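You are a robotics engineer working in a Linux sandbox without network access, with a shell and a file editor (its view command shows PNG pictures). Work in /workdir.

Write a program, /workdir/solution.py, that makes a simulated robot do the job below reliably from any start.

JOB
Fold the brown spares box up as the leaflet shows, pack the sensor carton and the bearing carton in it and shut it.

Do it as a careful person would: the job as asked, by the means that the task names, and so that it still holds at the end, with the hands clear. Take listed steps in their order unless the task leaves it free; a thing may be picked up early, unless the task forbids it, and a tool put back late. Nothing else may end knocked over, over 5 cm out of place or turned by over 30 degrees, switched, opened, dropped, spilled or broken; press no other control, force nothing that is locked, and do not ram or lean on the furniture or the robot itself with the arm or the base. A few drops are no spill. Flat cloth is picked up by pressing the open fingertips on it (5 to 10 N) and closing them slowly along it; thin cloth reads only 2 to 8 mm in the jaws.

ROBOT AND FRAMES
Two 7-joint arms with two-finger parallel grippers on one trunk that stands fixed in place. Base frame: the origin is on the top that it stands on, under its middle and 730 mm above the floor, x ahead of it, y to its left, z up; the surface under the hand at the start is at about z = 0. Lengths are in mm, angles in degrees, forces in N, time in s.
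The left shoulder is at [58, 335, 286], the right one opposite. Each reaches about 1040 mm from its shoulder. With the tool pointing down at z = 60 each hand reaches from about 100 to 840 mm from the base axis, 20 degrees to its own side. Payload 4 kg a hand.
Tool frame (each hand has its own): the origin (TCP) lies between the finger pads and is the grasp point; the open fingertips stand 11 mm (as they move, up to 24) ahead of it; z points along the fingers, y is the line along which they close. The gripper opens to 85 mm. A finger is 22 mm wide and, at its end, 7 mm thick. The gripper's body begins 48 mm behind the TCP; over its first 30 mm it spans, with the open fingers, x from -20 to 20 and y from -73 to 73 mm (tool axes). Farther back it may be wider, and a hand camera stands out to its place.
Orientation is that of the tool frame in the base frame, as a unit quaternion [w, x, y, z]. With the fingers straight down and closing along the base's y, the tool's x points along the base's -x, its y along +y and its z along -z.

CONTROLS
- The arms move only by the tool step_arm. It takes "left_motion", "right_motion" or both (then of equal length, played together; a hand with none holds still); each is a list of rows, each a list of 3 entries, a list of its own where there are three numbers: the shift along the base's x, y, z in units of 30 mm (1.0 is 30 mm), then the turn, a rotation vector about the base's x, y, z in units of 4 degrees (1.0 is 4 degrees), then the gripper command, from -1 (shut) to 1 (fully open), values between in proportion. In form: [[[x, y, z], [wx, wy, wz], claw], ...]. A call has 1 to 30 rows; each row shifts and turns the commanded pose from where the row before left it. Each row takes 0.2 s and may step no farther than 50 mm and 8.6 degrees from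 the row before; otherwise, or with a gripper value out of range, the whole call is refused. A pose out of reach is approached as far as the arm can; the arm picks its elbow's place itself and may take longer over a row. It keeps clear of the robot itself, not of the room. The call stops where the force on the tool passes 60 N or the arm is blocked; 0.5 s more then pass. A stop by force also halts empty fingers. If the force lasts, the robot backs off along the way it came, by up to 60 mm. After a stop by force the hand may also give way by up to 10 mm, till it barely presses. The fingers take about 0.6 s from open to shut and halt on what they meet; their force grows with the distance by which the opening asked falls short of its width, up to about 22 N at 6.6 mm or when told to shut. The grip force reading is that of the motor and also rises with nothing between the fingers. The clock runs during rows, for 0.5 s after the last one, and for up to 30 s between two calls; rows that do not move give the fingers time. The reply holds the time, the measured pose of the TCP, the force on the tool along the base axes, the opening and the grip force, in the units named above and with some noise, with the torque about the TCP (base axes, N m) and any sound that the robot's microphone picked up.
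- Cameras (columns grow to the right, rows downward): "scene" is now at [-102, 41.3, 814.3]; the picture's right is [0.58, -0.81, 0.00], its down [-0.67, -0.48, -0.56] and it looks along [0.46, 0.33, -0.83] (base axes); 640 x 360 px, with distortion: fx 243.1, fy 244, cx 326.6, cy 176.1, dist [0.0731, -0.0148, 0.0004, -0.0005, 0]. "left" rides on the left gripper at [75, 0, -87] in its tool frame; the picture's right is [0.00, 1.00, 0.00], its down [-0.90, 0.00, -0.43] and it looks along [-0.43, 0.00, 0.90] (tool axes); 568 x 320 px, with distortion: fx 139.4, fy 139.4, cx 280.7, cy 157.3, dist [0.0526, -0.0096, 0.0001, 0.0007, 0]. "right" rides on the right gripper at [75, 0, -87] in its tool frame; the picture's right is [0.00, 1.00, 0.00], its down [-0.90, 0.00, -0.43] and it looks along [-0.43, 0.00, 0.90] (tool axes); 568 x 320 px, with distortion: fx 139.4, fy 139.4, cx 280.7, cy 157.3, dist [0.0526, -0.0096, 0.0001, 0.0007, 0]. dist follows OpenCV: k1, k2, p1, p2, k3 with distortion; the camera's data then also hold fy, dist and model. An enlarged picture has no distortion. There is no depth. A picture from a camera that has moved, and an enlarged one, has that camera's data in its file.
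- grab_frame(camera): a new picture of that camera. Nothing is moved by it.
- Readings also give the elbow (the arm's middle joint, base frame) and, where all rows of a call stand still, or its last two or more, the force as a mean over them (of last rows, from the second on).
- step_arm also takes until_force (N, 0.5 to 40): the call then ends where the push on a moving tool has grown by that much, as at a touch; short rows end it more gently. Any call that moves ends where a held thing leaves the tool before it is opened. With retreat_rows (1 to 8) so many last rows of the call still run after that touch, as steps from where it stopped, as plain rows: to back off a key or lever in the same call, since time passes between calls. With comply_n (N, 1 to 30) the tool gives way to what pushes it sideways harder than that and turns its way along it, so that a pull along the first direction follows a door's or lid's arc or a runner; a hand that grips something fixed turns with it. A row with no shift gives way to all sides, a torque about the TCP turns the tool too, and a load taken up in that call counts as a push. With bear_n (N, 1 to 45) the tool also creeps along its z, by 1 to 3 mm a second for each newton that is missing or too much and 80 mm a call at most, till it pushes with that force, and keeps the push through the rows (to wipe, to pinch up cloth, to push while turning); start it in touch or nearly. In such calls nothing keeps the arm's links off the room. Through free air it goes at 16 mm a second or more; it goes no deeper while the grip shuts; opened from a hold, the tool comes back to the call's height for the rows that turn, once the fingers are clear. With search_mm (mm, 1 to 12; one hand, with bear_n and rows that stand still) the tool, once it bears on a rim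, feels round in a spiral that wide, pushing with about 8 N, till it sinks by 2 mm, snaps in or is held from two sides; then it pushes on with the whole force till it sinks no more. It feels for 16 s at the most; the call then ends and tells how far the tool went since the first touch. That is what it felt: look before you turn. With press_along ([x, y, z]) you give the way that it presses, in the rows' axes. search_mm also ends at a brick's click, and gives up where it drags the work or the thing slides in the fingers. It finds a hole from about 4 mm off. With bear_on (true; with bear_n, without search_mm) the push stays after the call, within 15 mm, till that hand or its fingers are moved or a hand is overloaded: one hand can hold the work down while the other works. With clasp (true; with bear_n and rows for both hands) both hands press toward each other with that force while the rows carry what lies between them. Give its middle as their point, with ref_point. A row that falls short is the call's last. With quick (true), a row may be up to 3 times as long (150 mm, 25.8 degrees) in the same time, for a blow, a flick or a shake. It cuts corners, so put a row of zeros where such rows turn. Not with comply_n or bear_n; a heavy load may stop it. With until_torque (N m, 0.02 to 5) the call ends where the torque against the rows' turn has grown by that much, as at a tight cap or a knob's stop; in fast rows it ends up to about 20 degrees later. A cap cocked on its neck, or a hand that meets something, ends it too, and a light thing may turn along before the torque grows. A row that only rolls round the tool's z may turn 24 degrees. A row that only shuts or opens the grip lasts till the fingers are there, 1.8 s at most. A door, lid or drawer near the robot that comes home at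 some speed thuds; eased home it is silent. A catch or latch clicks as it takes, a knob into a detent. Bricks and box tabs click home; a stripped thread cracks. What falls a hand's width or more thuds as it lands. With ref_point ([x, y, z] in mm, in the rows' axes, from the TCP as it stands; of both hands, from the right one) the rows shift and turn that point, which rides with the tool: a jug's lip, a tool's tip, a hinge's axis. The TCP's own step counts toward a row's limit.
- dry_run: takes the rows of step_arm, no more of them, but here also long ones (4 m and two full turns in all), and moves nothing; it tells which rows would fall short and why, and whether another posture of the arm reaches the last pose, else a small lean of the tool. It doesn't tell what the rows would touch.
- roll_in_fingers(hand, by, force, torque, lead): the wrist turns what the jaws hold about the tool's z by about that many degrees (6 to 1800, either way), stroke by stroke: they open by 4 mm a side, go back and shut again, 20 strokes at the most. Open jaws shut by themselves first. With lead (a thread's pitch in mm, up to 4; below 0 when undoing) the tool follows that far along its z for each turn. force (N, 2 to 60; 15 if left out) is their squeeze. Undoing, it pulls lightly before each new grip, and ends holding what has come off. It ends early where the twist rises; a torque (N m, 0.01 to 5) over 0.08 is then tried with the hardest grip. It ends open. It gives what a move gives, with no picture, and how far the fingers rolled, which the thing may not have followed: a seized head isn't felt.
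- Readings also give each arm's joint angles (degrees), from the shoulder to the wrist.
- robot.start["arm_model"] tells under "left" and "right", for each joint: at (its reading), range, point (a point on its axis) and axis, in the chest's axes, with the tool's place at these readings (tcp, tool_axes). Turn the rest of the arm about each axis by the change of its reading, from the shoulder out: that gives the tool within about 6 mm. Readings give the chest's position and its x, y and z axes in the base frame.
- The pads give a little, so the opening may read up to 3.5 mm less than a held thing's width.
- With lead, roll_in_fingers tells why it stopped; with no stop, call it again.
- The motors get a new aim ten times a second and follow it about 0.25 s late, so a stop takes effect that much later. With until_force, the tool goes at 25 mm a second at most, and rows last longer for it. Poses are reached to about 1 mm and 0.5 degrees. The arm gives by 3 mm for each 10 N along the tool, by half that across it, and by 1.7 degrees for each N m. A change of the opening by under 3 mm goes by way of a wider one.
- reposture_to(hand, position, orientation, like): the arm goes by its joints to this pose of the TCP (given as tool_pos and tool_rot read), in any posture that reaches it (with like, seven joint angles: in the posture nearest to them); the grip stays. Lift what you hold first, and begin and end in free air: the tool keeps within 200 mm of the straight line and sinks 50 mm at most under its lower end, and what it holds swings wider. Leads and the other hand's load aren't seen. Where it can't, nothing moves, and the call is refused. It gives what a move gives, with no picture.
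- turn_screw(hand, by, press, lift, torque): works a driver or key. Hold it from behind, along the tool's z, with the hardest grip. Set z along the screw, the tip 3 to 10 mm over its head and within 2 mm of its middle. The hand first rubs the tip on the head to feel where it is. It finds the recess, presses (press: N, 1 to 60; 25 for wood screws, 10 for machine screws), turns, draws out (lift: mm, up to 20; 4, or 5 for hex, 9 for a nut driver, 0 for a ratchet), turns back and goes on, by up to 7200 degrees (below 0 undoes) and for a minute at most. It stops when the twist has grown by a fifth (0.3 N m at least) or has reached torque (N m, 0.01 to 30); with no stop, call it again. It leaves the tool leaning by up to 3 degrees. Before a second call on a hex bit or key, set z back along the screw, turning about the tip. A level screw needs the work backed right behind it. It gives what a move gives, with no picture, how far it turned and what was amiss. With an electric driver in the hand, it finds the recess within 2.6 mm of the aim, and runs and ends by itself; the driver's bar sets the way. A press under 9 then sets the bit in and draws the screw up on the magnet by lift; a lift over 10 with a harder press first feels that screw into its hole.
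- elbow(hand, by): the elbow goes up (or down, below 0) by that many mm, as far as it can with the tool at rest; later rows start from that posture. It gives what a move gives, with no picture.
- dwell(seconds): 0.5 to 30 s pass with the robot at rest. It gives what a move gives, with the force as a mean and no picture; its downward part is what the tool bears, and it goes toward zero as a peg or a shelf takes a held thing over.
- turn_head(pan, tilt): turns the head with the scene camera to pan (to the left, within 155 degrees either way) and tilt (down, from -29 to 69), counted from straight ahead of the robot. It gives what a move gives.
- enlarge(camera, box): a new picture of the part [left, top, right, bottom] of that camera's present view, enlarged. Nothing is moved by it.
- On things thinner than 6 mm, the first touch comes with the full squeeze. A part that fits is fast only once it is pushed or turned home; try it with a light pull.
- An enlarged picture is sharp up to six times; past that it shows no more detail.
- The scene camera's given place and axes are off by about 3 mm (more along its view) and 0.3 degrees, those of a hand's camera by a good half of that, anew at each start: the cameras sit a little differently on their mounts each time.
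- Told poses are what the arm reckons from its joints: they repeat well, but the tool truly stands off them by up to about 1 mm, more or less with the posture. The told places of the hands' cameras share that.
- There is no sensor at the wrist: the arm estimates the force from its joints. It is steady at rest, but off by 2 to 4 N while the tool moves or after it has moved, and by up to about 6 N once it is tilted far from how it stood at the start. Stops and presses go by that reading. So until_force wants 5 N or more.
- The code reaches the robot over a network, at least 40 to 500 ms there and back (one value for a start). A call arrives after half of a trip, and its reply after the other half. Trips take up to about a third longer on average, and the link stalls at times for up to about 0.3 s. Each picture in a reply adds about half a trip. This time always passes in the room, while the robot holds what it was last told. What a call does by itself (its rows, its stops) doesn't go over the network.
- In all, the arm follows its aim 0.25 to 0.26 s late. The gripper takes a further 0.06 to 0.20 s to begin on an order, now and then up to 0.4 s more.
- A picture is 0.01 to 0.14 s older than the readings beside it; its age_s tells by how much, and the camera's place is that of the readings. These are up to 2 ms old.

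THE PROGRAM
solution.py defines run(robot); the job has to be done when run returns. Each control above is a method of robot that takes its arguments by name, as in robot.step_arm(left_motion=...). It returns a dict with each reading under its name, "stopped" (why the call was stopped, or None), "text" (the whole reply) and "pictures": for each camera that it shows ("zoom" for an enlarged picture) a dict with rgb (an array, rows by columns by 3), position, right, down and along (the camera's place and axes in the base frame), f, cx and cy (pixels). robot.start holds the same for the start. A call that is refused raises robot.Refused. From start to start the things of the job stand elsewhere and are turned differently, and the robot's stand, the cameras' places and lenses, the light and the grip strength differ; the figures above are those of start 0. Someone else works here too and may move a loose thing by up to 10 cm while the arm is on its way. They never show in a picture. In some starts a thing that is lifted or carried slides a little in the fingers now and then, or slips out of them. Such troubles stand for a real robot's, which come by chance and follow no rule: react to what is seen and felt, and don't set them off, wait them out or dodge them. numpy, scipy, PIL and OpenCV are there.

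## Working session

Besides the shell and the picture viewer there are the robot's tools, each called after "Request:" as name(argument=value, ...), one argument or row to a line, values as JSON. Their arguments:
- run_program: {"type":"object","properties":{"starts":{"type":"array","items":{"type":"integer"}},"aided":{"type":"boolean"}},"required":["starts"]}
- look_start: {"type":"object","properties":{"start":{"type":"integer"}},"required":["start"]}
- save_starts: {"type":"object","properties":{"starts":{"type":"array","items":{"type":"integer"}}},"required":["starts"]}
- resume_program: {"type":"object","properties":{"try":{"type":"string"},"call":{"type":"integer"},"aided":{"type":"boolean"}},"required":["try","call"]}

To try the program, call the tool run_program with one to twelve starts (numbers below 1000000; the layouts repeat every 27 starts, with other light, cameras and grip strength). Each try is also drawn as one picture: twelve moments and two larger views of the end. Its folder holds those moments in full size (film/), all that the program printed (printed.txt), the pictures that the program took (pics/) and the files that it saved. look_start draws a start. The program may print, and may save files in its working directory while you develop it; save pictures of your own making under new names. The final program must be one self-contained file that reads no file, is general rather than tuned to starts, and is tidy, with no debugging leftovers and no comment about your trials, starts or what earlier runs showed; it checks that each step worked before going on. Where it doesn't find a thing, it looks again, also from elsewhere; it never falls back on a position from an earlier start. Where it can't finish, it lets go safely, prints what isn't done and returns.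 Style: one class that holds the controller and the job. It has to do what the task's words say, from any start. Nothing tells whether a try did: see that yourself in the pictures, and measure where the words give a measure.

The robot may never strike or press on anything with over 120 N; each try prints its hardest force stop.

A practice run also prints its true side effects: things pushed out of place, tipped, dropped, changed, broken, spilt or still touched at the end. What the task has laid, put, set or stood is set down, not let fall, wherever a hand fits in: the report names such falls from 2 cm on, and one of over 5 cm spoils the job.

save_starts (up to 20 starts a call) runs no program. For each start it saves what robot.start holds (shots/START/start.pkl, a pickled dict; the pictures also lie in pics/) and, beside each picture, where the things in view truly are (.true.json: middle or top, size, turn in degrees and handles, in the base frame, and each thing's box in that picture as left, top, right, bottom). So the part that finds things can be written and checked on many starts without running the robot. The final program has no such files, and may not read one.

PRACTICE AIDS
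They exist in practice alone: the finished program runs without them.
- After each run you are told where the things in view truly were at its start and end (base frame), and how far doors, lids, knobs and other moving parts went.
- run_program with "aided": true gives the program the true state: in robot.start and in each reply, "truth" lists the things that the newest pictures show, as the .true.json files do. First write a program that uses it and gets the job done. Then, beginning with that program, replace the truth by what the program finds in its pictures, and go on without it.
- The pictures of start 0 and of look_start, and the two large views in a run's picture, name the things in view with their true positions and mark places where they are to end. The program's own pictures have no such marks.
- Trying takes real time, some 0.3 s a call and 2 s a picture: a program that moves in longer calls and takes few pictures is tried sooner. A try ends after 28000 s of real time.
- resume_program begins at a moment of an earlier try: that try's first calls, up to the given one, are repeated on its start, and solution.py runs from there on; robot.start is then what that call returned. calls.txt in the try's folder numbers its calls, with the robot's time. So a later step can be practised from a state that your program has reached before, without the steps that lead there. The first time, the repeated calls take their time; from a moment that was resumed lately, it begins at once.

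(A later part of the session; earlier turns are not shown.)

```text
END 680.7 FW=89 WT=87 IW=92 BW=87 LID=93 FLA=87 LS=90 LFE=90 LBE=89 LW=101 RS=89 RFE=90 RBE=89 RW=96 @[391.2 257.  104.7] t0

start 34: the program ran to its end; ended at 825 s after 402 calls; force stops 0; side effects: none; picture: runs/046_start34/film.png
truly, at the start (base frame, mm): brown spares box middle [224.0, 334.0, 2.0], turned -123.0 degrees; sensor carton middle [122.0, 617.0, 10.0], turned 106.0 degrees; brown spares box inside top [226.0, 333.0, 3.0], turned -123.0 degrees; bearing carton middle [314.0, 647.0, 10.0], turned -158.0 degrees; green plug middle [64.0, 791.0, 6.0], turned -90.0 degrees; grey plug middle [109.0, 782.0, 6.0], turned 90.0 degrees; brown spares box right lid wing middle [321.0, 153.0, 2.0], turned to 0.0 degrees (shut 90.0, open 0.0); yellow plug middle [154.0, 795.0, 6.0], turned -90.0 degrees; blue plug middle [199.0, 785.0, 6.0], turned -90.0 degrees; brown spares box lid flap middle [440.0, 195.0, 2.0], turned to 0.0 degrees (shut 90.0, open 0.0); orange t-shirt middle [265.0, -102.0, 13.0], its own corners (two of the hem, then the upper outer ends) [[434.0, 63.0, 16.0], [442.0, -277.0, 8.0], [223.0, -230.0, 1.0], [125.0, 86.0, 5.0]], the middle of its top edge [162.0, -194.0, 2.0], 55% lying open; brown spares box lid middle [372.0, 239.0, 2.0], turned to -0.0 degrees (shut 90.0, open 0.0); brown spares box right back ear middle [240.0, 193.0, 2.0], turned to 0.0 degrees (shut 90.0, open 0.0); brown spares box back wall middle [300.0, 285.0, 2.0], turned to -0.0 degrees (shut 90.0, open 0.0); wiring chart middle [-194.0, 985.0, 133.0], turned 90.0 degrees; brown spares box left lid wing middle [428.0, 321.0, 2.0], turned to 0.0 degrees (shut 90.0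, open 0.0)
truly, at the end (base frame, mm): brown spares box middle [391.0, 258.0, 2.0], turned 105.0 degrees; sensor carton middle [414.0, 262.0, 13.0], turned 104.0 degrees; brown spares box inside top [390.0, 257.0, 3.0], turned 105.0 degrees; bearing carton middle [364.0, 251.0, 13.0], turned 104.0 degrees; brown spares box right lid wing middle [366.0, 332.0, 30.0], turned to 101.2 degrees (shut 90.0, open 0.0); brown spares box right back ear middle [314.0, 299.0, 25.0], turned to 89.4 degrees (shut 90.0, open 0.0); brown spares box right side middle [368.0, 341.0, 25.0], turned to 90.4 degrees (shut 90.0, open 0.0); brown spares box lid middle [384.0, 256.0, 47.0], turned to 93.7 degrees (shut 90.0, open 0.0); brown spares box left lid wing middle [408.0, 179.0, 30.0], turned to 96.6 degrees (shut 90.0, open 0.0); brown spares box left side middle [414.0, 174.0, 25.0], turned to 89.4 degrees (shut 90.0, open 0.0); brown spares box back wall middle [326.0, 240.0, 25.0], turned to 87.4 degrees (shut 90.0, open 0.0); brown spares box left back ear middle [346.0, 183.0, 25.0], turned to 89.4 degrees (shut 90.0, open 0.0); brown spares box wall top middle [452.0, 274.0, 49.0], turned to 89.6 degrees (shut 90.0, open 0.0); brown spares box inner wall middle [449.0, 273.0, 25.0], turned to 89.5 degrees (shut 90.0, open 0.0); brown spares box front wall middle [456.0, 275.0, 25.0], turned to 89.4 degrees (shut 90.0, open 0.0); orange t-shirt middle [265.0, -102.0, 13.0], its own corners (two of the hem, then the upper outer ends) [[434.0, 63.0, 15.0], [442.0, -277.0, 8.0], [223.0, -230.0, 1.0], [125.0, 86.0, 5.0]], the middle of its top edge [162.0, -194.0, 2.0], 55% lying open
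truly, parts that move: brown spares box right lid wing turns from 90 (shut) to 0 (open) degrees: 0 at the start, 0 to 172 on the way, 101.2 at the end; brown spares box lid flap turns from 90 (shut) to 0 (open) degrees: 0 at the start, 0 to 116.2 on the way, 86 at the end; brown spares box lid turns from 90 (shut) to 0 (open) degrees: -0 at the start, -1.7 to 93.7 on the way, 93.7 at the end; brown spares box right back ear turns from 90 (shut) to 0 (open) degrees: 0 at the start, -77 to 151.4 on the way, 89.4 at the end; brown spares box back wall turns from 90 (shut) to 0 (open) degrees: -0 at the start, -0.2 to 90.6 on the way, 87.4 at the end; brown spares box left lid wing turns from 90 (shut) to 0 (open) degrees: 0 at the start, 0 to 172 on the way, 96.6 at the end; brown spares box left side turns from 90 (shut) to 0 (open) degrees: 0 at the start, 0 to 159.3 on the way, 89.4 at the end; brown spares box left back ear turns from 90 (shut) to 0 (open) degrees: 0 at the start, -73.8 to 142.8 on the way, 89.4 at the end
The box is folded, packed and shut.
END 823.9 FW=89 WT=90 IW=90 BW=87 LID=94 FLA=86 LS=90 LFE=90 LBE=89 LW=101 RS=89 RFE=90 RBE=89 RW=97 @[391.  257.6 105.3] t0

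start 35: the program ran to its end; ended at 755 s after 355 calls; force stops 0; side effects: none; picture: runs/046_start35/film.png
truly, at the start (base frame, mm): brown spares box middle [385.0, 344.0, 2.0], turned -173.0 degrees; sensor carton middle [445.0, 574.0, 10.0], turned 24.0 degrees; brown spares box inside top [385.0, 342.0, 3.0], turned -173.0 degrees; bearing carton middle [247.0, 550.0, 10.0], turned 144.0 degrees; brown spares box lid flap middle [416.0, 90.0, 2.0], turned to 0.0 degrees (shut 90.0, open 0.0); brown spares box lid middle [406.0, 170.0, 2.0], turned to -0.0 degrees (shut 90.0, open 0.0); brown spares box left lid wing middle [505.0, 179.0, 2.0], turned to 0.0 degrees (shut 90.0, open 0.0); brown spares box right lid wing middle [308.0, 155.0, 2.0], turned to 0.0 degrees (shut 90.0, open 0.0); brown spares box back wall middle [396.0, 254.0, 2.0], turned to -0.0 degrees (shut 90.0, open 0.0); brown spares box left back ear middle [505.0, 268.0, 2.0], turned to 0.0 degrees (shut 90.0, open 0.0); brown spares box inner wall middle [367.0, 486.0, 2.0], turned to 0.0 degrees (shut 90.0, open 0.0); brown spares box right back ear middle [287.0, 241.0, 2.0], turned to 0.0 degrees (shut 90.0, open 0.0); brown spares box wall top middle [371.0, 460.0, 2.0], turned to -0.0 degrees (shut 90.0, open 0.0); brown spares box left front ear middle [483.0, 449.0, 2.0], turned to -0.0 degrees (shut 90.0, open 0.0); blue plug middle [249.0, 735.0, 6.0], turned -90.0 degrees; brown spares box front wall middle [374.0, 433.0, 2.0], turned to -0.0 degrees (shut 90.0, open 0.0)
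truly, at the end (base frame, mm): brown spares box middle [392.0, 259.0, 2.0], turned 105.0 degrees; sensor carton middle [415.0, 263.0, 13.0], turned -76.0 degrees; brown spares box inside top [391.0, 259.0, 3.0], turned 105.0 degrees; bearing carton middle [366.0, 250.0, 13.0], turned 105.0 degrees; brown spares box right lid wing middle [368.0, 334.0, 31.0], turned to 101.1 degrees (shut 90.0, open 0.0); brown spares box right back ear middle [315.0, 301.0, 25.0], turned to 89.4 degrees (shut 90.0, open 0.0); brown spares box right side middle [370.0, 343.0, 25.0], turned to 90.3 degrees (shut 90.0, open 0.0); brown spares box lid middle [385.0, 257.0, 48.0], turned to 93.2 degrees (shut 90.0, open 0.0); brown spares box left lid wing middle [409.0, 180.0, 30.0], turned to 94.0 degrees (shut 90.0, open 0.0); brown spares box left side middle [415.0, 175.0, 25.0], turned to 89.3 degrees (shut 90.0, open 0.0); brown spares box back wall middle [327.0, 242.0, 25.0], turned to 87.4 degrees (shut 90.0, open 0.0); brown spares box left back ear middle [347.0, 185.0, 25.0], turned to 89.4 degrees (shut 90.0, open 0.0); brown spares box wall top middle [454.0, 276.0, 49.0], turned to 88.6 degrees (shut 90.0, open 0.0); brown spares box inner wall middle [450.0, 275.0, 26.0], turned to 90.6 degrees (shut 90.0, open 0.0); brown spares box front wall middle [457.0, 277.0, 25.0], turned to 89.4 degrees (shut 90.0, open 0.0); orange t-shirt middle [315.0, -152.0, 13.0], its own corners (two of the hem, then the upper outer ends) [[484.0, 13.0, 15.0], [492.0, -327.0, 8.0], [273.0, -280.0, 1.0], [175.0, 36.0, 5.0]], the middle of its top edge [212.0, -244.0, 2.0], 55% lying open
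truly, parts that move: brown spares box lid flap turns from 90 (shut) to 0 (open) degrees: 0 at the start, 0 to 112.2 on the way, 86.4 at the end; brown spares box lid turns from 90 (shut) to 0 (open) degrees: -0 at the start, -0.9 to 93.2 on the way, 93.2 at the end; brown spares box left lid wing turns from 90 (shut) to 0 (open) degrees: 0 at the start, 0 to 172 on the way, 94 at the end; brown spares box right lid wing turns from 90 (shut) to 0 (open) degrees: 0 at the start, 0 to 172 on the way, 101.1 at the end; brown spares box back wall turns from 90 (shut) to 0 (open) degrees: -0 at the start, -0.2 to 90.6 on the way, 87.4 at the end; brown spares box left back ear turns from 90 (shut) to 0 (open) degrees: 0 at the start, -73.3 to 142.4 on the way, 89.4 at the end; brown spares box inner wall turns from 90 (shut) to 0 (open) degrees: 0 at the start, -0.8 to 109.1 on the way, 90.6 at the end; brown spares box right back ear turns from 90 (shut) to 0 (open) degrees: 0 at the start, -76.3 to 149.3 on the way, 89.4 at the end
The box is folded, packed and shut.
END 754.4 FW=89 WT=89 IW=91 BW=87 LID=93 FLA=86 LS=90 LFE=90 LBE=89 LW=101 RS=89 RFE=90 RBE=89 RW=94 @[392.4 259.2 105. ] t0

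start 36: the program ran to its end; ended at 648 s after 345 calls; force stops 0; side effects: none; picture: runs/046_start36/film.png
truly, at the start (base frame, mm): brown spares box middle [336.0, 346.0, 2.0], turned 83.0 degrees; sensor carton middle [391.0, 533.0, 10.0], turned 100.0 degrees; brown spares box inside top [335.0, 346.0, 3.0], turned 83.0 degrees; bearing carton middle [199.0, 516.0, 10.0], turned 44.0 degrees; green plug middle [64.0, 691.0, 6.0], turned -90.0 degrees; grey plug middle [109.0, 682.0, 6.0], turned 90.0 degrees; yellow plug middle [154.0, 695.0, 6.0], turned -90.0 degrees; blue plug middle [199.0, 685.0, 6.0], turned -90.0 degrees; wiring chart middle [-195.0, 885.0, 133.0], turned 90.0 degrees; brown spares box left front ear middle [416.0, 226.0, 2.0], turned to -0.0 degrees (shut 90.0, open 0.0); brown spares box left side middle [324.0, 237.0, 2.0], turned to 0.0 degrees (shut 90.0, open 0.0); orange t-shirt middle [265.0, -202.0, 13.0], its own corners (two of the hem, then the upper outer ends) [[434.0, -37.0, 16.0], [442.0, -377.0, 8.0], [223.0, -330.0, 1.0], [125.0, -14.0, 5.0]], the middle of its top edge [162.0, -294.0, 2.0], 55% lying open; brown spares box left back ear middle [235.0, 247.0, 2.0], turned to 0.0 degrees (shut 90.0, open 0.0); brown spares box front wall middle [426.0, 336.0, 2.0], turned to -0.0 degrees (shut 90.0, open 0.0); brown spares box wall top middle [453.0, 333.0, 2.0], turned to -0.0 degrees (shut 90.0, open 0.0); brown spares box inner wall middle [479.0, 330.0, 2.0], turned to -0.0 degrees (shut 90.0, open 0.0)
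truly, at the end (base frame, mm): brown spares box middle [389.0, 258.0, 2.0], turned 105.0 degrees; sensor carton middle [412.0, 263.0, 13.0], turned 104.0 degrees; brown spares box inside top [387.0, 258.0, 3.0], turned 105.0 degrees; bearing carton middle [360.0, 249.0, 13.0], turned -75.0 degrees; brown spares box right lid wing middle [364.0, 333.0, 30.0], turned to 100.9 degrees (shut 90.0, open 0.0); brown spares box right back ear middle [312.0, 299.0, 25.0], turned to 89.4 degrees (shut 90.0, open 0.0); brown spares box right side middle [366.0, 342.0, 25.0], turned to 90.0 degrees (shut 90.0, open 0.0); brown spares box lid middle [382.0, 256.0, 47.0], turned to 93.6 degrees (shut 90.0, open 0.0); brown spares box left lid wing middle [406.0, 180.0, 30.0], turned to 96.4 degrees (shut 90.0, open 0.0); brown spares box left side middle [412.0, 175.0, 25.0], turned to 89.4 degrees (shut 90.0, open 0.0); brown spares box back wall middle [324.0, 240.0, 25.0], turned to 87.4 degrees (shut 90.0, open 0.0); brown spares box left back ear middle [344.0, 183.0, 25.0], turned to 89.4 degrees (shut 90.0, open 0.0); brown spares box wall top middle [450.0, 275.0, 49.0], turned to 89.5 degrees (shut 90.0, open 0.0); brown spares box inner wall middle [447.0, 274.0, 25.0], turned to 89.6 degrees (shut 90.0, open 0.0); brown spares box front wall middle [454.0, 276.0, 25.0], turned to 89.4 degrees (shut 90.0, open 0.0); orange t-shirt middle [265.0, -202.0, 13.0], its own corners (two of the hem, then the upper outer ends) [[434.0, -37.0, 16.0], [442.0, -377.0, 8.0], [223.0, -330.0, 1.0], [125.0, -14.0, 5.0]], the middle of its top edge [162.0, -294.0, 2.0], 55% lying open
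truly, parts that move: brown spares box left front ear turns from 90 (shut) to 0 (open) degrees: -0 at the start, -74.4 to 148 on the way, 89.6 at the end; brown spares box left side turns from 90 (shut) to 0 (open) degrees: 0 at the start, -0.1 to 159.5 on the way, 89.4 at the end; brown spares box left back ear turns from 90 (shut) to 0 (open) degrees: 0 at the start, -74.3 to 141.9 on the way, 89.4 at the end; brown spares box front wall turns from 90 (shut) to 0 (open) degrees: -0 at the start, -0 to 90.6 on the way, 89.4 at the end; brown spares box wall top turns from 90 (shut) to 0 (open) degrees: -0 at the start, -0.1 to 98.5 on the way, 89.5 at the end; brown spares box inner wall turns from 90 (shut) to 0 (open) degrees: -0 at the start, -0.2 to 109.4 on the way, 89.6 at the end; brown spares box right side turns from 90 (shut) to 0 (open) degrees: 0 at the start, 0 to 159.6 on the way, 90 at the end; brown spares box right back ear turns from 90 (shut) to 0 (open) degrees: 0 at the start, -74.6 to 149.5 on the way, 89.4 at the end
The box is folded, packed and shut.
END 647.6 FW=89 WT=90 IW=90 BW=87 LID=94 FLA=86 LS=90 LFE=90 LBE=89 LW=101 RS=89 RFE=90 RBE=89 RW=96 @[389.  258.4 105.3] t0

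start 37: the program ran to its end; ended at 660 s after 399 calls; force stops 0; side effects: none; picture: runs/046_start37/film.png
truly, at the start (base frame, mm): brown spares box middle [248.0, 264.0, 2.0], turned 63.0 degrees; sensor carton middle [341.0, 461.0, 10.0], turned 177.0 degrees; brown spares box inside top [247.0, 264.0, 3.0], turned 63.0 degrees; bearing carton middle [217.0, 521.0, 10.0], turned -130.0 degrees; brown spares box left front ear middle [279.0, 123.0, 2.0], turned to -0.0 degrees (shut 90.0, open 0.0); brown spares box inner wall middle [376.0, 197.0, 2.0], turned to 0.0 degrees (shut 90.0, open 0.0); brown spares box wall top middle [352.0, 210.0, 2.0], turned to -0.0 degrees (shut 90.0, open 0.0); brown spares box front wall middle [328.0, 222.0, 2.0], turned to -0.0 degrees (shut 90.0, open 0.0); brown spares box left side middle [197.0, 166.0, 2.0], turned to 0.0 degrees (shut 90.0, open 0.0); brown spares box right front ear middle [381.0, 319.0, 2.0], turned to -0.0 degrees (shut 90.0, open 0.0); orange t-shirt middle [265.0, -202.0, 13.0], its own corners (two of the hem, then the upper outer ends) [[434.0, -37.0, 16.0], [442.0, -377.0, 8.0], [223.0, -330.0, 1.0], [125.0, -14.0, 5.0]], the middle of its top edge [162.0, -294.0, 2.0], 55% lying open; brown spares box left back ear middle [118.0, 207.0, 2.0], turned to 0.0 degrees (shut 90.0, open 0.0); brown spares box right side middle [299.0, 361.0, 2.0], turned to 0.0 degrees (shut 90.0, open 0.0); brown spares box back wall middle [168.0, 305.0, 2.0], turned to -0.0 degrees (shut 90.0, open 0.0); blue plug middle [199.0, 685.0, 6.0], turned -90.0 degrees; brown spares box right back ear middle [219.0, 402.0, 2.0], turned to 0.0 degrees (shut 90.0, open 0.0)
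truly, at the end (base frame, mm): brown spares box middle [384.0, 259.0, 2.0], turned 105.0 degrees; sensor carton middle [409.0, 262.0, 13.0], turned 104.0 degrees; brown spares box inside top [383.0, 258.0, 3.0], turned 105.0 degrees; bearing carton middle [125.0, 374.0, 10.0], turned -133.0 degrees; brown spares box right lid wing middle [239.0, 301.0, 95.0], turned to 101.3 degrees (shut 90.0, open 0.0); brown spares box lid flap middle [217.0, 214.0, 146.0], turned to 62.4 degrees (shut 90.0, open 0.0); brown spares box lid middle [249.0, 222.0, 82.0], turned to 4.1 degrees (shut 90.0, open 0.0); brown spares box right back ear middle [306.0, 300.0, 25.0], turned to 86.9 degrees (shut 90.0, open 0.0); brown spares box left lid wing middle [281.0, 148.0, 95.0], turned to 96.2 degrees (shut 90.0, open 0.0); brown spares box right side middle [362.0, 342.0, 25.0], turned to 90.4 degrees (shut 90.0, open 0.0); brown spares box back wall middle [304.0, 237.0, 18.0], turned to 45.2 degrees (shut 90.0, open 0.0); brown spares box left side middle [407.0, 175.0, 25.0], turned to 89.5 degrees (shut 90.0, open 0.0); box leaflet middle [-152.0, 346.0, 133.0], turned 86.0 degrees; brown spares box left back ear middle [337.0, 183.0, 25.0], turned to 86.0 degrees (shut 90.0, open 0.0); brown spares box wall top middle [446.0, 275.0, 49.0], turned to 89.7 degrees (shut 90.0, open 0.0); grey plug middle [109.0, 682.0, 6.0], turned 90.0 degrees
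truly, parts that move: brown spares box left front ear turns from 90 (shut) to 0 (open) degrees: -0 at the start, -74 to 145.6 on the way, 89.6 at the end; brown spares box inner wall turns from 90 (shut) to 0 (open) degrees: 0 at the start, -1.1 to 109.9 on the way, 89.4 at the end; brown spares box wall top turns from 90 (shut) to 0 (open) degrees: -0 at the start, -0.8 to 98.2 on the way, 89.7 at the end; brown spares box front wall turns from 90 (shut) to 0 (open) degrees: -0 at the start, -0 to 90.7 on the way, 89.4 at the end; brown spares box left side turns from 90 (shut) to 0 (open) degrees: 0 at the start, 0 to 159.4 on the way, 89.5 at the end; brown spares box right front ear turns from 90 (shut) to 0 (open) degrees: -0 at the start, -76.5 to 139.1 on the way, 89.6 at the end; brown spares box left back ear turns from 90 (shut) to 0 (open) degrees: 0 at the start, -74 to 145.4 on the way, 86 at the end; brown spares box right side turns from 90 (shut) to 0 (open) degrees: 0 at the start, 0 to 160.2 on the way, 90.4 at the end
Stopped: the left hand could not get to its place. Not done: pack the bearing carton, shut the lid.
END 659.8 FW=89 WT=90 IW=89 BW=45 LID=4 FLA=62 LS=90 LFE=90 LBE=87 LW=101 RS=90 RFE=90 RBE=86 RW=96 @[384.4 258.6 105.1] t0

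start 39: the program ran to its end; ended at 748 s after 365 calls; force stops 0; side effects: none; picture: runs/046_start39/film.png
truly, at the start (base frame, mm): brown spares box middle [245.0, 293.0, 2.0], turned 53.0 degrees; sensor carton middle [373.0, 486.0, 10.0], turned -22.0 degrees; brown spares box inside top [244.0, 294.0, 3.0], turned 53.0 degrees; bearing carton middle [224.0, 504.0, 10.0], turned 115.0 degrees; brown spares box inner wall middle [360.0, 206.0, 2.0], turned to 0.0 degrees (shut 90.0, open 0.0); brown spares box left front ear middle [253.0, 149.0, 2.0], turned to -0.0 degrees (shut 90.0, open 0.0); brown spares box wall top middle [339.0, 222.0, 2.0], turned to -0.0 degrees (shut 90.0, open 0.0); brown spares box front wall middle [317.0, 238.0, 2.0], turned to -0.0 degrees (shut 90.0, open 0.0); brown spares box left side middle [179.0, 205.0, 2.0], turned to 0.0 degrees (shut 90.0, open 0.0); blue plug middle [199.0, 685.0, 6.0], turned -90.0 degrees; brown spares box right front ear middle [386.0, 324.0, 2.0], turned to -0.0 degrees (shut 90.0, open 0.0); orange t-shirt middle [265.0, -202.0, 13.0], its own corners (two of the hem, then the upper outer ends) [[434.0, -37.0, 16.0], [442.0, -377.0, 8.0], [223.0, -330.0, 1.0], [125.0, -14.0, 5.0]], the middle of its top edge [162.0, -294.0, 2.0], 55% lying open; brown spares box right back ear middle [240.0, 434.0, 2.0], turned to 0.0 degrees (shut 90.0, open 0.0); brown spares box right side middle [312.0, 380.0, 2.0], turned to 0.0 degrees (shut 90.0, open 0.0); yellow plug middle [154.0, 695.0, 6.0], turned -90.0 degrees; brown spares box right lid wing middle [164.0, 480.0, 2.0], turned to 0.0 degrees (shut 90.0, open 0.0)
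truly, at the end (base frame, mm): brown spares box middle [384.0, 257.0, 2.0], turned 106.0 degrees; sensor carton middle [410.0, 262.0, 13.0], turned -75.0 degrees; brown spares box inside top [383.0, 256.0, 3.0], turned 106.0 degrees; bearing carton middle [358.0, 246.0, 13.0], turned 105.0 degrees; brown spares box right lid wing middle [359.0, 331.0, 31.0], turned to 101.1 degrees (shut 90.0, open 0.0); brown spares box right side middle [361.0, 340.0, 25.0], turned to 90.7 degrees (shut 90.0, open 0.0); brown spares box right back ear middle [307.0, 297.0, 25.0], turned to 89.4 degrees (shut 90.0, open 0.0); brown spares box lid middle [378.0, 255.0, 49.0], turned to 92.5 degrees (shut 90.0, open 0.0); brown spares box left lid wing middle [402.0, 178.0, 31.0], turned to 96.5 degrees (shut 90.0, open 0.0); brown spares box left side middle [408.0, 173.0, 25.0], turned to 89.5 degrees (shut 90.0, open 0.0); brown spares box back wall middle [319.0, 239.0, 25.0], turned to 87.3 degrees (shut 90.0, open 0.0); brown spares box left back ear middle [339.0, 182.0, 25.0], turned to 89.4 degrees (shut 90.0, open 0.0); brown spares box wall top middle [446.0, 274.0, 48.0], turned to 91.5 degrees (shut 90.0, open 0.0); brown spares box inner wall middle [442.0, 273.0, 25.0], turned to 87.6 degrees (shut 90.0, open 0.0); brown spares box front wall middle [449.0, 275.0, 25.0], turned to 89.4 degrees (shut 90.0, open 0.0); orange t-shirt middle [265.0, -202.0, 13.0], its own corners (two of the hem, then the upper outer ends) [[434.0, -37.0, 16.0], [442.0, -377.0, 8.0], [223.0, -330.0, 1.0], [125.0, -14.0, 5.0]], the middle of its top edge [162.0, -294.0, 2.0], 55% lying open
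truly, parts that move: brown spares box inner wall turns from 90 (shut) to 0 (open) degrees: 0 at the start, -0.3 to 109.4 on the way, 87.6 at the end; brown spares box left front ear turns from 90 (shut) to 0 (open) degrees: -0 at the start, -73.2 to 148.3 on the way, 89.6 at the end; brown spares box wall top turns from 90 (shut) to 0 (open) degrees: -0 at the start, -0.3 to 97.7 on the way, 91.5 at the end; brown spares box front wall turns from 90 (shut) to 0 (open) degrees: -0 at the start, -0 to 90.7 on the way, 89.4 at the end; brown spares box left side turns from 90 (shut) to 0 (open) degrees: 0 at the start, 0 to 159.2 on the way, 89.5 at the end; brown spares box right front ear turns from 90 (shut) to 0 (open) degrees: -0 at the start, -75.2 to 138.4 on the way, 89.6 at the end; brown spares box right back ear turns from 90 (shut) to 0 (open) degrees: 0 at the start, -75.2 to 151.1 on the way, 89.4 at the end; brown spares box right side turns from 90 (shut) to 0 (open) degrees: 0 at the start, 0 to 159.8 on the way, 90.7 at the end
The box is folded, packed and shut.
END 747.7 FW=89 WT=92 IW=88 BW=87 LID=92 FLA=87 LS=91 LFE=90 LBE=89 LW=101 RS=90 RFE=90 RBE=89 RW=96 @[384.4 256.8 105.7] t0

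start 40: the program ran to its end; ended at 604 s after 335 calls; force stops 0; side effects: none; picture: runs/046_start40/film.png
truly, at the start (base frame, mm): brown spares box middle [341.0, 329.0, 2.0], turned 73.0 degrees; sensor carton middle [368.0, 504.0, 10.0], turned -68.0 degrees; brown spares box inside top [340.0, 329.0, 3.0], turned 73.0 degrees; bearing carton middle [264.0, 516.0, 10.0], turned 160.0 degrees; brown spares box left front ear middle [397.0, 196.0, 2.0], turned to -0.0 degrees (shut 90.0, open 0.0); brown spares box left side middle [309.0, 224.0, 2.0], turned to 0.0 degrees (shut 90.0, open 0.0); brown spares box right side middle [374.0, 434.0, 2.0], turned to -0.0 degrees (shut 90.0, open 0.0); brown spares box right back ear middle [289.0, 461.0, 2.0], turned to 0.0 degrees (shut 90.0, open 0.0); brown spares box right front ear middle [462.0, 406.0, 2.0], turned to -0.0 degrees (shut 90.0, open 0.0); brown spares box left back ear middle [223.0, 251.0, 2.0], turned to 0.0 degrees (shut 90.0, open 0.0); brown spares box wall top middle [453.0, 294.0, 2.0], turned to -0.0 degrees (shut 90.0, open 0.0); brown spares box front wall middle [428.0, 302.0, 2.0], turned to -0.0 degrees (shut 90.0, open 0.0); orange t-shirt middle [265.0, -202.0, 13.0], its own corners (two of the hem, then the upper outer ends) [[434.0, -37.0, 16.0], [442.0, -377.0, 8.0], [223.0, -330.0, 1.0], [125.0, -14.0, 5.0]], the middle of its top edge [162.0, -294.0, 2.0], 55% lying open; brown spares box inner wall middle [479.0, 286.0, 2.0], turned to -0.0 degrees (shut 90.0, open 0.0); brown spares box right lid wing middle [201.0, 477.0, 2.0], turned to 0.0 degrees (shut 90.0, open 0.0); brown spares box back wall middle [255.0, 356.0, 2.0], turned to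 -0.0 degrees (shut 90.0, open 0.0)
truly, at the end (base frame, mm): brown spares box middle [392.0, 257.0, 2.0], turned 105.0 degrees; sensor carton middle [415.0, 264.0, 13.0], turned -76.0 degrees; brown spares box inside top [391.0, 256.0, 3.0], turned 105.0 degrees; bearing carton middle [366.0, 249.0, 13.0], turned 105.0 degrees; brown spares box right lid wing middle [368.0, 332.0, 32.0], turned to 100.8 degrees (shut 90.0, open 0.0); brown spares box right back ear middle [316.0, 298.0, 25.0], turned to 89.5 degrees (shut 90.0, open 0.0); brown spares box right side middle [370.0, 340.0, 25.0], turned to 91.0 degrees (shut 90.0, open 0.0); brown spares box lid middle [386.0, 255.0, 49.0], turned to 92.4 degrees (shut 90.0, open 0.0); brown spares box back wall middle [327.0, 239.0, 25.0], turned to 87.3 degrees (shut 90.0, open 0.0); brown spares box wall top middle [454.0, 273.0, 49.0], turned to 87.8 degrees (shut 90.0, open 0.0); brown spares box inner wall middle [450.0, 272.0, 26.0], turned to 91.4 degrees (shut 90.0, open 0.0); brown spares box front wall middle [457.0, 274.0, 25.0], turned to 89.4 degrees (shut 90.0, open 0.0); brown spares box left back ear middle [347.0, 182.0, 25.0], turned to 89.4 degrees (shut 90.0, open 0.0); brown spares box left lid wing middle [409.0, 178.0, 31.0], turned to 96.6 degrees (shut 90.0, open 0.0); brown spares box left side middle [415.0, 173.0, 25.0], turned to 89.2 degrees (shut 90.0, open 0.0); orange t-shirt middle [265.0, -202.0, 13.0], its own corners (two of the hem, then the upper outer ends) [[434.0, -37.0, 16.0], [442.0, -377.0, 8.0], [223.0, -330.0, 1.0], [125.0, -14.0, 5.0]], the middle of its top edge [162.0, -294.0, 2.0], 55% lying open
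truly, parts that move: brown spares box left front ear turns from 90 (shut) to 0 (open) degrees: -0 at the start, -72.9 to 140.9 on the way, 89.6 at the end; brown spares box left side turns from 90 (shut) to 0 (open) degrees: 0 at the start, 0 to 159.1 on the way, 89.2 at the end; brown spares box right side turns from 90 (shut) to 0 (open) degrees: -0 at the start, -0 to 160.2 on the way, 91 at the end; brown spares box right back ear turns from 90 (shut) to 0 (open) degrees: 0 at the start, -76.5 to 153.9 on the way, 89.5 at the end; brown spares box right front ear turns from 90 (shut) to 0 (open) degrees: -0 at the start, -76.6 to 141.3 on the way, 89.6 at the end; brown spares box left back ear turns from 90 (shut) to 0 (open) degrees: 0 at the start, -72.9 to 141.8 on the way, 89.4 at the end; brown spares box wall top turns from 90 (shut) to 0 (open) degrees: -0 at the start, -0.8 to 98.8 on the way, 87.8 at the end; brown spares box front wall turns from 90 (shut) to 0 (open) degrees: -0 at the start, -0 to 90.7 on the way, 89.4 at the end
The box is folded, packed and shut.
END 603.6 FW=89 WT=88 IW=91 BW=87 LID=92 FLA=87 LS=91 LFE=90 LBE=90 LW=101 RS=89 RFE=90 RBE=89 RW=97 @[392.4 256.6 105.1] t0

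start 41: the program ran to its end; ended at 749 s after 352 calls; force stops 0; side effects: none; picture: runs/046_start41/film.png
truly, at the start (base frame, mm): brown spares box middle [289.0, 302.0, 2.0], turned 69.0 degrees; sensor carton middle [373.0, 486.0, 10.0], turned 73.0 degrees; brown spares box inside top [287.0, 303.0, 3.0], turned 69.0 degrees; bearing carton middle [228.0, 516.0, 10.0], turned -27.0 degrees; brown spares box right front ear middle [414.0, 373.0, 2.0], turned to -0.0 degrees (shut 90.0, open 0.0); brown spares box right side middle [328.0, 405.0, 2.0], turned to 0.0 degrees (shut 90.0, open 0.0); brown spares box left front ear middle [337.0, 167.0, 2.0], turned to -0.0 degrees (shut 90.0, open 0.0); brown spares box right back ear middle [244.0, 437.0, 2.0], turned to 0.0 degrees (shut 90.0, open 0.0); brown spares box left side middle [250.0, 199.0, 2.0], turned to 0.0 degrees (shut 90.0, open 0.0); brown spares box front wall middle [374.0, 271.0, 2.0], turned to -0.0 degrees (shut 90.0, open 0.0); brown spares box wall top middle [399.0, 261.0, 2.0], turned to -0.0 degrees (shut 90.0, open 0.0); brown spares box inner wall middle [424.0, 252.0, 2.0], turned to 0.0 degrees (shut 90.0, open 0.0); blue plug middle [199.0, 685.0, 6.0], turned -90.0 degrees; brown spares box right lid wing middle [157.0, 458.0, 2.0], turned to 0.0 degrees (shut 90.0, open 0.0); brown spares box back wall middle [204.0, 334.0, 2.0], turned to -0.0 degrees (shut 90.0, open 0.0); orange t-shirt middle [265.0, -202.0, 13.0], its own corners (two of the hem, then the upper outer ends) [[434.0, -37.0, 16.0], [442.0, -377.0, 8.0], [223.0, -330.0, 1.0], [125.0, -14.0, 5.0]], the middle of its top edge [162.0, -294.0, 2.0], 55% lying open
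truly, at the end (base frame, mm): brown spares box middle [388.0, 259.0, 2.0], turned 105.0 degrees; sensor carton middle [412.0, 263.0, 13.0], turned 104.0 degrees; brown spares box inside top [386.0, 258.0, 3.0], turned 105.0 degrees; bearing carton middle [362.0, 250.0, 13.0], turned -76.0 degrees; brown spares box right lid wing middle [363.0, 333.0, 31.0], turned to 101.1 degrees (shut 90.0, open 0.0); brown spares box right back ear middle [311.0, 300.0, 25.0], turned to 89.4 degrees (shut 90.0, open 0.0); brown spares box right side middle [365.0, 342.0, 25.0], turned to 90.1 degrees (shut 90.0, open 0.0); brown spares box lid middle [381.0, 257.0, 48.0], turned to 93.1 degrees (shut 90.0, open 0.0); brown spares box left lid wing middle [405.0, 181.0, 31.0], turned to 97.1 degrees (shut 90.0, open 0.0); brown spares box left side middle [411.0, 175.0, 25.0], turned to 89.4 degrees (shut 90.0, open 0.0); brown spares box back wall middle [323.0, 241.0, 25.0], turned to 87.4 degrees (shut 90.0, open 0.0); brown spares box left back ear middle [343.0, 184.0, 25.0], turned to 89.4 degrees (shut 90.0, open 0.0); brown spares box wall top middle [449.0, 276.0, 49.0], turned to 90.7 degrees (shut 90.0, open 0.0); brown spares box inner wall middle [446.0, 275.0, 25.0], turned to 88.4 degrees (shut 90.0, open 0.0); brown spares box front wall middle [453.0, 277.0, 25.0], turned to 89.4 degrees (shut 90.0, open 0.0); orange t-shirt middle [265.0, -202.0, 13.0], its own corners (two of the hem, then the upper outer ends) [[434.0, -37.0, 16.0], [442.0, -377.0, 8.0], [223.0, -330.0, 1.0], [125.0, -14.0, 5.0]], the middle of its top edge [162.0, -294.0, 2.0], 55% lying open
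truly, parts that move: brown spares box right front ear turns from 90 (shut) to 0 (open) degrees: -0 at the start, -75.9 to 145.5 on the way, 89.6 at the end; brown spares box right side turns from 90 (shut) to 0 (open) degrees: 0 at the start, 0 to 160 on the way, 90.1 at the end; brown spares box left front ear turns from 90 (shut) to 0 (open) degrees: -0 at the start, -74.7 to 146.1 on the way, 89.6 at the end; brown spares box right back ear turns from 90 (shut) to 0 (open) degrees: 0 at the start, -75.8 to 149.9 on the way, 89.4 at the end; brown spares box left side turns from 90 (shut) to 0 (open) degrees: 0 at the start, 0 to 159.6 on the way, 89.4 at the end; brown spares box front wall turns from 90 (shut) to 0 (open) degrees: -0 at the start, -0.1 to 90.6 on the way, 89.4 at the end; brown spares box wall top turns from 90 (shut) to 0 (open) degrees: -0 at the start, -1.2 to 97.8 on the way, 90.7 at the end; brown spares box inner wall turns from 90 (shut) to 0 (open) degrees: 0 at the start, -1.1 to 108.9 on the way, 88.4 at the end
The box is folded, packed and shut.
END 748.1 FW=89 WT=91 IW=88 BW=87 LID=93 FLA=86 LS=90 LFE=90 LBE=89 LW=101 RS=89 RFE=90 RBE=89 RW=97 @[388.  258.6 105.3] t0
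```

```bash
cd /workdir; echo ==27; grep -n -A60 "lower_lid" runs/046_start27/log.txt | cut -c1-200 | head -24; echo ==30; tail -22 runs/046_start30/log.txt | cut -c1-260; grep best_place runs/046_start30/log.txt | cut -c1-80
```

```text
==27
112: 330  732s lower_lid -> None l:F[-0.3 -0.6  1.9] w85.3 r:F[ 1.6 -0.1  2.2] w85.3 | FW=89 WT=87 IW=92 BW=90 LID=62 FLA=61 LS=90 LFE=90 LBE=90 LW=102 RS=89 RFE=90 RBE=90 RW=97 @[385.8 255.2 104.8] t
113- 341  762s tuck_flap -> None l:F[ 0.7 -0.4  1.2] w85.3 r:F[-0.1  0.   1. ] w85.3 | FW=89 WT=87 IW=92 BW=87 LID=93 FLA=86 LS=90 LFE=90 LBE=89 LW=101 RS=89 RFE=90 RBE=89 RW=97 @[392.  256.6 105.3] t
114- 344  768s    fit right err [ 0.5  1.4 -0.2] share 0.97 {'BW': 89, 'LID': 92, 'FLA': 90, 'LW': 90, 'RW': 90} | FW=89 WT=87 IW=92 BW=87 LID=93 FLA=86 LS=90 LFE=90 LBE=89 LW=101 RS=89 RFE=90 RBE=89 
115- 346  775s    fit left err [-0.  -0.2  0. ] share 0.62 {'BW': 84, 'LID': 72, 'FLA': 60, 'LW': 95, 'RW': 95} | FW=89 WT=87 IW=92 BW=87 LID=93 FLA=86 LS=90 LFE=90 LBE=89 LW=101 RS=89 RFE=90 RBE=89 R
116- 348  780s    fit left err [-0.4 -0.3 -0.1] share 0.61  | FW=89 WT=87 IW=92 BW=87 LID=93 FLA=86 LS=90 LFE=90 LBE=89 LW=101 RS=89 RFE=90 RBE=89 RW=97 @[392.  256.6 105.3] t0
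117- 352  787s    fit right err [ 0.5  1.1 -0.1] share 0.83  | FW=89 WT=87 IW=92 BW=87 LID=93 FLA=86 LS=90 LFE=90 LBE=89 LW=101 RS=89 RFE=90 RBE=89 RW=97 @[391.8 256.6 105.1] t0
118: 360  816s lower_lid -> None l:F[1.1 0.5 2.6] w85.3 r:F[ 0.7 -0.3  0.8] w85.3 | FW=89 WT=87 IW=92 BW=87 LID=93 FLA=87 LS=90 LFE=90 LBE=89 LW=101 RS=89 RFE=90 RBE=89 RW=97 @[393.  257.2 105.5] t0
119- 371  845s tuck_flap -> None l:F[-0.1 -0.8  2.2] w85.3 r:F[1.  0.3 0.4] w85.3 | FW=89 WT=87 IW=92 BW=87 LID=94 FLA=86 LS=90 LFE=90 LBE=89 LW=101 RS=89 RFE=90 RBE=89 RW=97 @[394.2 258.  105.5] t0
120- 374  851s    fit right err [0.1 1.1 0.4] share 0.82  | FW=89 WT=87 IW=92 BW=87 LID=94 FLA=86 LS=90 LFE=90 LBE=89 LW=101 RS=89 RFE=90 RBE=89 RW=97 @[394.2 258.  105.5] t0
121- 376  858s    fit left err [-0.4 -0.4  0.2] share 0.57  | FW=89 WT=87 IW=92 BW=87 LID=94 FLA=86 LS=90 LFE=90 LBE=89 LW=101 RS=89 RFE=90 RBE=89 RW=97 @[394.2 258.  105.5] t0
122- 378  862s    fit left err [ 0.1 -0.  -0. ] share 0.58  | FW=89 WT=87 IW=92 BW=87 LID=94 FLA=86 LS=90 LFE=90 LBE=89 LW=101 RS=89 RFE=90 RBE=89 RW=97 @[394.2 258.  105.5] t0
123- 382  870s    fit right err [ 0.5  0.8 -0. ] share 0.79  | FW=89 WT=87 IW=92 BW=87 LID=94 FLA=86 LS=90 LFE=90 LBE=89 LW=101 RS=89 RFE=90 RBE=89 RW=97 @[394.2 258.  105.5] t0
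124: 390  897s lower_lid -> None l:F[-0.6 -0.6  3.5] w85.3 r:F[1. 0. 2.] w85.3 | FW=89 WT=87 IW=92 BW=87 LID=93 FLA=86 LS=90 LFE=90 LBE=89 LW=101 RS=89 RFE=90 RBE=89 RW=97 @[396.9 259.  105.7] t0
125- 401  926s tuck_flap -> None l:F[-0.3  0.3  2.7] w85.3 r:F[2.4 0.7 2.3] w85.3 | FW=89 WT=87 IW=92 BW=87 LID=94 FLA=86 LS=90 LFE=90 LBE=89 LW=101 RS=89 RFE=90 RBE=89 RW=97 @[397.8 259.  105.8] t0
126- 404  933s    fit right err [0.3 1.1 0.2] share 0.83  | FW=89 WT=87 IW=92 BW=87 LID=94 FLA=86 LS=90 LFE=90 LBE=89 LW=101 RS=89 RFE=90 RBE=89 RW=97 @[397.8 259.  105.8] t0
127- 406  939s    fit left err [-0.2 -0.4  0.1] share 0.65  | FW=89 WT=87 IW=92 BW=87 LID=94 FLA=86 LS=90 LFE=90 LBE=89 LW=101 RS=89 RFE=90 RBE=89 RW=97 @[397.8 259.  105.8] t0
128- 408  946s offsets {'left': array([0.1, 1.1, 1.6]), 'right': array([-1. ,  2.3, -4.2])}
==30
 173  357s    fit left err [-2.5  0.5 -0.2] share 0.98  | FW=89 WT=93 IW=86 LS=90 LFE=90 LBE=85 RS=90 RFE=90 RBE=82 @[407.4 273.   95. ] t0
 178  365s    fit left err [-2.  -0.1  0. ] share 0.99  | FW=89 WT=93 IW=86 LS=90 LFE=90 LBE=85 RS=90 RFE=90 RBE=82 @[407.4 273.4  94.8] t0
 178  365s hold right -35 150 -> None l:F[-0.5 -0.1 -0.2] w0.0 r:F[-2.9 -8.1 26.6] w0.0 | FW=89 WT=93 IW=86 LS=90 LFE=90 LBE=85 RS=90 RFE=90 RBE=82 @[407.4 273.4  94.8] t0
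 183  379s bite left . . 40 . -> 1.6703508429707625 l:F[-0.4  0.2  0.4] w0.0 r:F[-3.2 -7.7 26.6] w0.0 | FW=89 WT=93 IW=86 LS=90 LFE=90 LBE=85 LW=14 RS=90 RFE=90 RBE=82 @[407.6 273.2  94.8] t0
 190  400s sweep left . . 40 . 177 -> None l:F[-0.2  0.6 -0.4] w0.0 r:F[-2.9 -7.3 26.9] w0.0 | FW=89 WT=93 IW=86 LS=90 LFE=90 LBE=85 LW=102 RS=90 RFE=90 RBE=82 @[407.8 273.6  95. ] t0
 192  402s    fit left err [-2.2 -0.3 -0. ] share 0.97 {'LW': 101} | FW=89 WT=93 IW=86 LS=90 LFE=90 LBE=85 LW=102 RS=90 RFE=90 RBE=82 @[407.8 273.6  95. ] t0
 192  402s fold left left wing . 40 . 177 . -> None l:F[-0.9  0.   1.2] w0.0 r:F[-3.4 -7.3 26.7] w0.0 | FW=89 WT=93 IW=86 LS=90 LFE=90 LBE=85 LW=102 RS=90 RFE=90 RBE=82 @[407.8 273.6  95. ] t0
 195  407s    fit right err [-0.7 -0.1  0.1] share 0.99  | FW=89 WT=93 IW=86 LS=90 LFE=90 LBE=85 LW=102 RS=90 RFE=90 RBE=82 @[407.6 273.2  95. ] t0
 199  413s    fit right err [-0.4 -0.   0.2] share 0.97  | FW=89 WT=93 IW=86 LS=90 LFE=90 LBE=85 LW=102 RS=90 RFE=90 RBE=82 @[407.6 273.2  95. ] t0
 199  413s hold left 25 135 . -> None l:F[-0.3 -0.7 28.7] w0.0 r:F[-1.2 -1.1  0.9] w0.0 | FW=89 WT=93 IW=86 LS=90 LFE=90 LBE=85 LW=102 RS=90 RFE=90 RBE=82 @[407.6 273.2  95. ] t0
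 204  426s bite right . . 40 . -> -0.4143862589006915 l:F[-0.6  1.2 28.5] w0.0 r:F[-0.3 -1.   1.9] w0.0 | FW=89 WT=93 IW=86 LS=90 LFE=90 LBE=85 LW=102 RS=90 RFE=90 RBE=82 RW=11 @[407.2 273.2  94.7] t0
 211  447s sweep right . . 40 . 177 -> None l:F[-0.1  1.4 28.2] w0.0 r:F[-1.3  0.  -0.1] w0.0 | FW=89 WT=93 IW=86 LS=90 LFE=90 LBE=85 LW=102 RS=90 RFE=90 RBE=82 RW=102 @[407.2 273.2  94.7] t0
 213  450s    fit right err [-0.6  0.1 -0. ] share 0.97 {'RW': 101} | FW=89 WT=93 IW=86 LS=90 LFE=90 LBE=85 LW=102 RS=90 RFE=90 RBE=82 RW=102 @[407.2 273.2  94.7] t0
 213  450s fold right right wing . 40 . 177 . -> None l:F[ 0.1  1.1 27.7] w0.0 r:F[-0.1 -1.4 -0.5] w0.0 | FW=89 WT=93 IW=86 LS=90 LFE=90 LBE=85 LW=102 RS=90 RFE=90 RBE=82 RW=102 @[407.2 273.2  94.7] t0
 215  453s    fit right err [-0.6 -0.3 -0.1] share 0.99  | FW=89 WT=93 IW=86 LS=90 LFE=90 LBE=85 LW=102 RS=90 RFE=90 RBE=82 RW=102 @[407.2 273.2  94.7] t0
 220  460s    fit right err [-0.6 -0.2 -0.1] share 0.97  | FW=89 WT=93 IW=86 LS=90 LFE=90 LBE=85 LW=102 RS=90 RFE=90 RBE=82 RW=102 @[407.2 273.2  94.7] t0
 220  460s hold left -25 140 . -> None l:F[ 0.2  1.7 27.8] w0.0 r:F[-0.7 -1.9  0.4] w0.0 | FW=89 WT=93 IW=86 LS=90 LFE=90 LBE=85 LW=102 RS=90 RFE=90 RBE=82 RW=102 @[407.2 273.2  94.7] t0
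 225  475s bite right . . 39 . -> -0.09095432373572976 l:F[ 0.   1.4 28.1] w0.0 r:F[ 0.3 -0.2  1.1] w0.0 | FW=89 WT=93 IW=86 FLA=10 LS=90 LFE=90 LBE=85 LW=102 RS=90 RFE=90 RBE=82 RW=102 @[407.8 273.2  94.7] t0
 231  492s sweep right . . 39 . 115 -> None l:F[-0.1  1.4 27.7] w0.0 r:F[0.3 0.1 1.3] w0.0 | FW=89 WT=93 IW=86 FLA=62 LS=90 LFE=90 LBE=85 LW=102 RS=90 RFE=90 RBE=82 RW=102 @[407.8 273.2  94.7] t0
 232  494s    >> ['right hand out of reach, approached as far as the arm can: row 3 (row 3: the arm would meet the other arm; short by 10.0 mm and 0.0 degrees)']
 234  497s    >> ['right hand out of reach, approached as far as the arm can: row 1 (row 1: the arm would meet the other arm; short by 20.0 mm and 0.0 degrees)']
 234  497s offsets {'left': array([-0.4,  0.2, -4.1]), 'right': array([-1.4,  1.4,  4.3])}
   4    5s best_place . . . -> [350 255  90] l:F[-0.6  0.8 -0.1] w0.0 r:F[ 0.8 -
  11   24s best_place . . . -> [350 255  90] l:F[-1.4  0.8 -0.5] w0.0 r:F[-0.3  
  18   36s best_place . . . -> [350 255  90] l:F[-0.6  1.7 -0.9] w0.0 r:F[0.3 0.
 134  281s best_place . . . -> [404. 265.  95.] l:F[ 0.2 -0.7  0.1] w0.0 r:F[-3.
```

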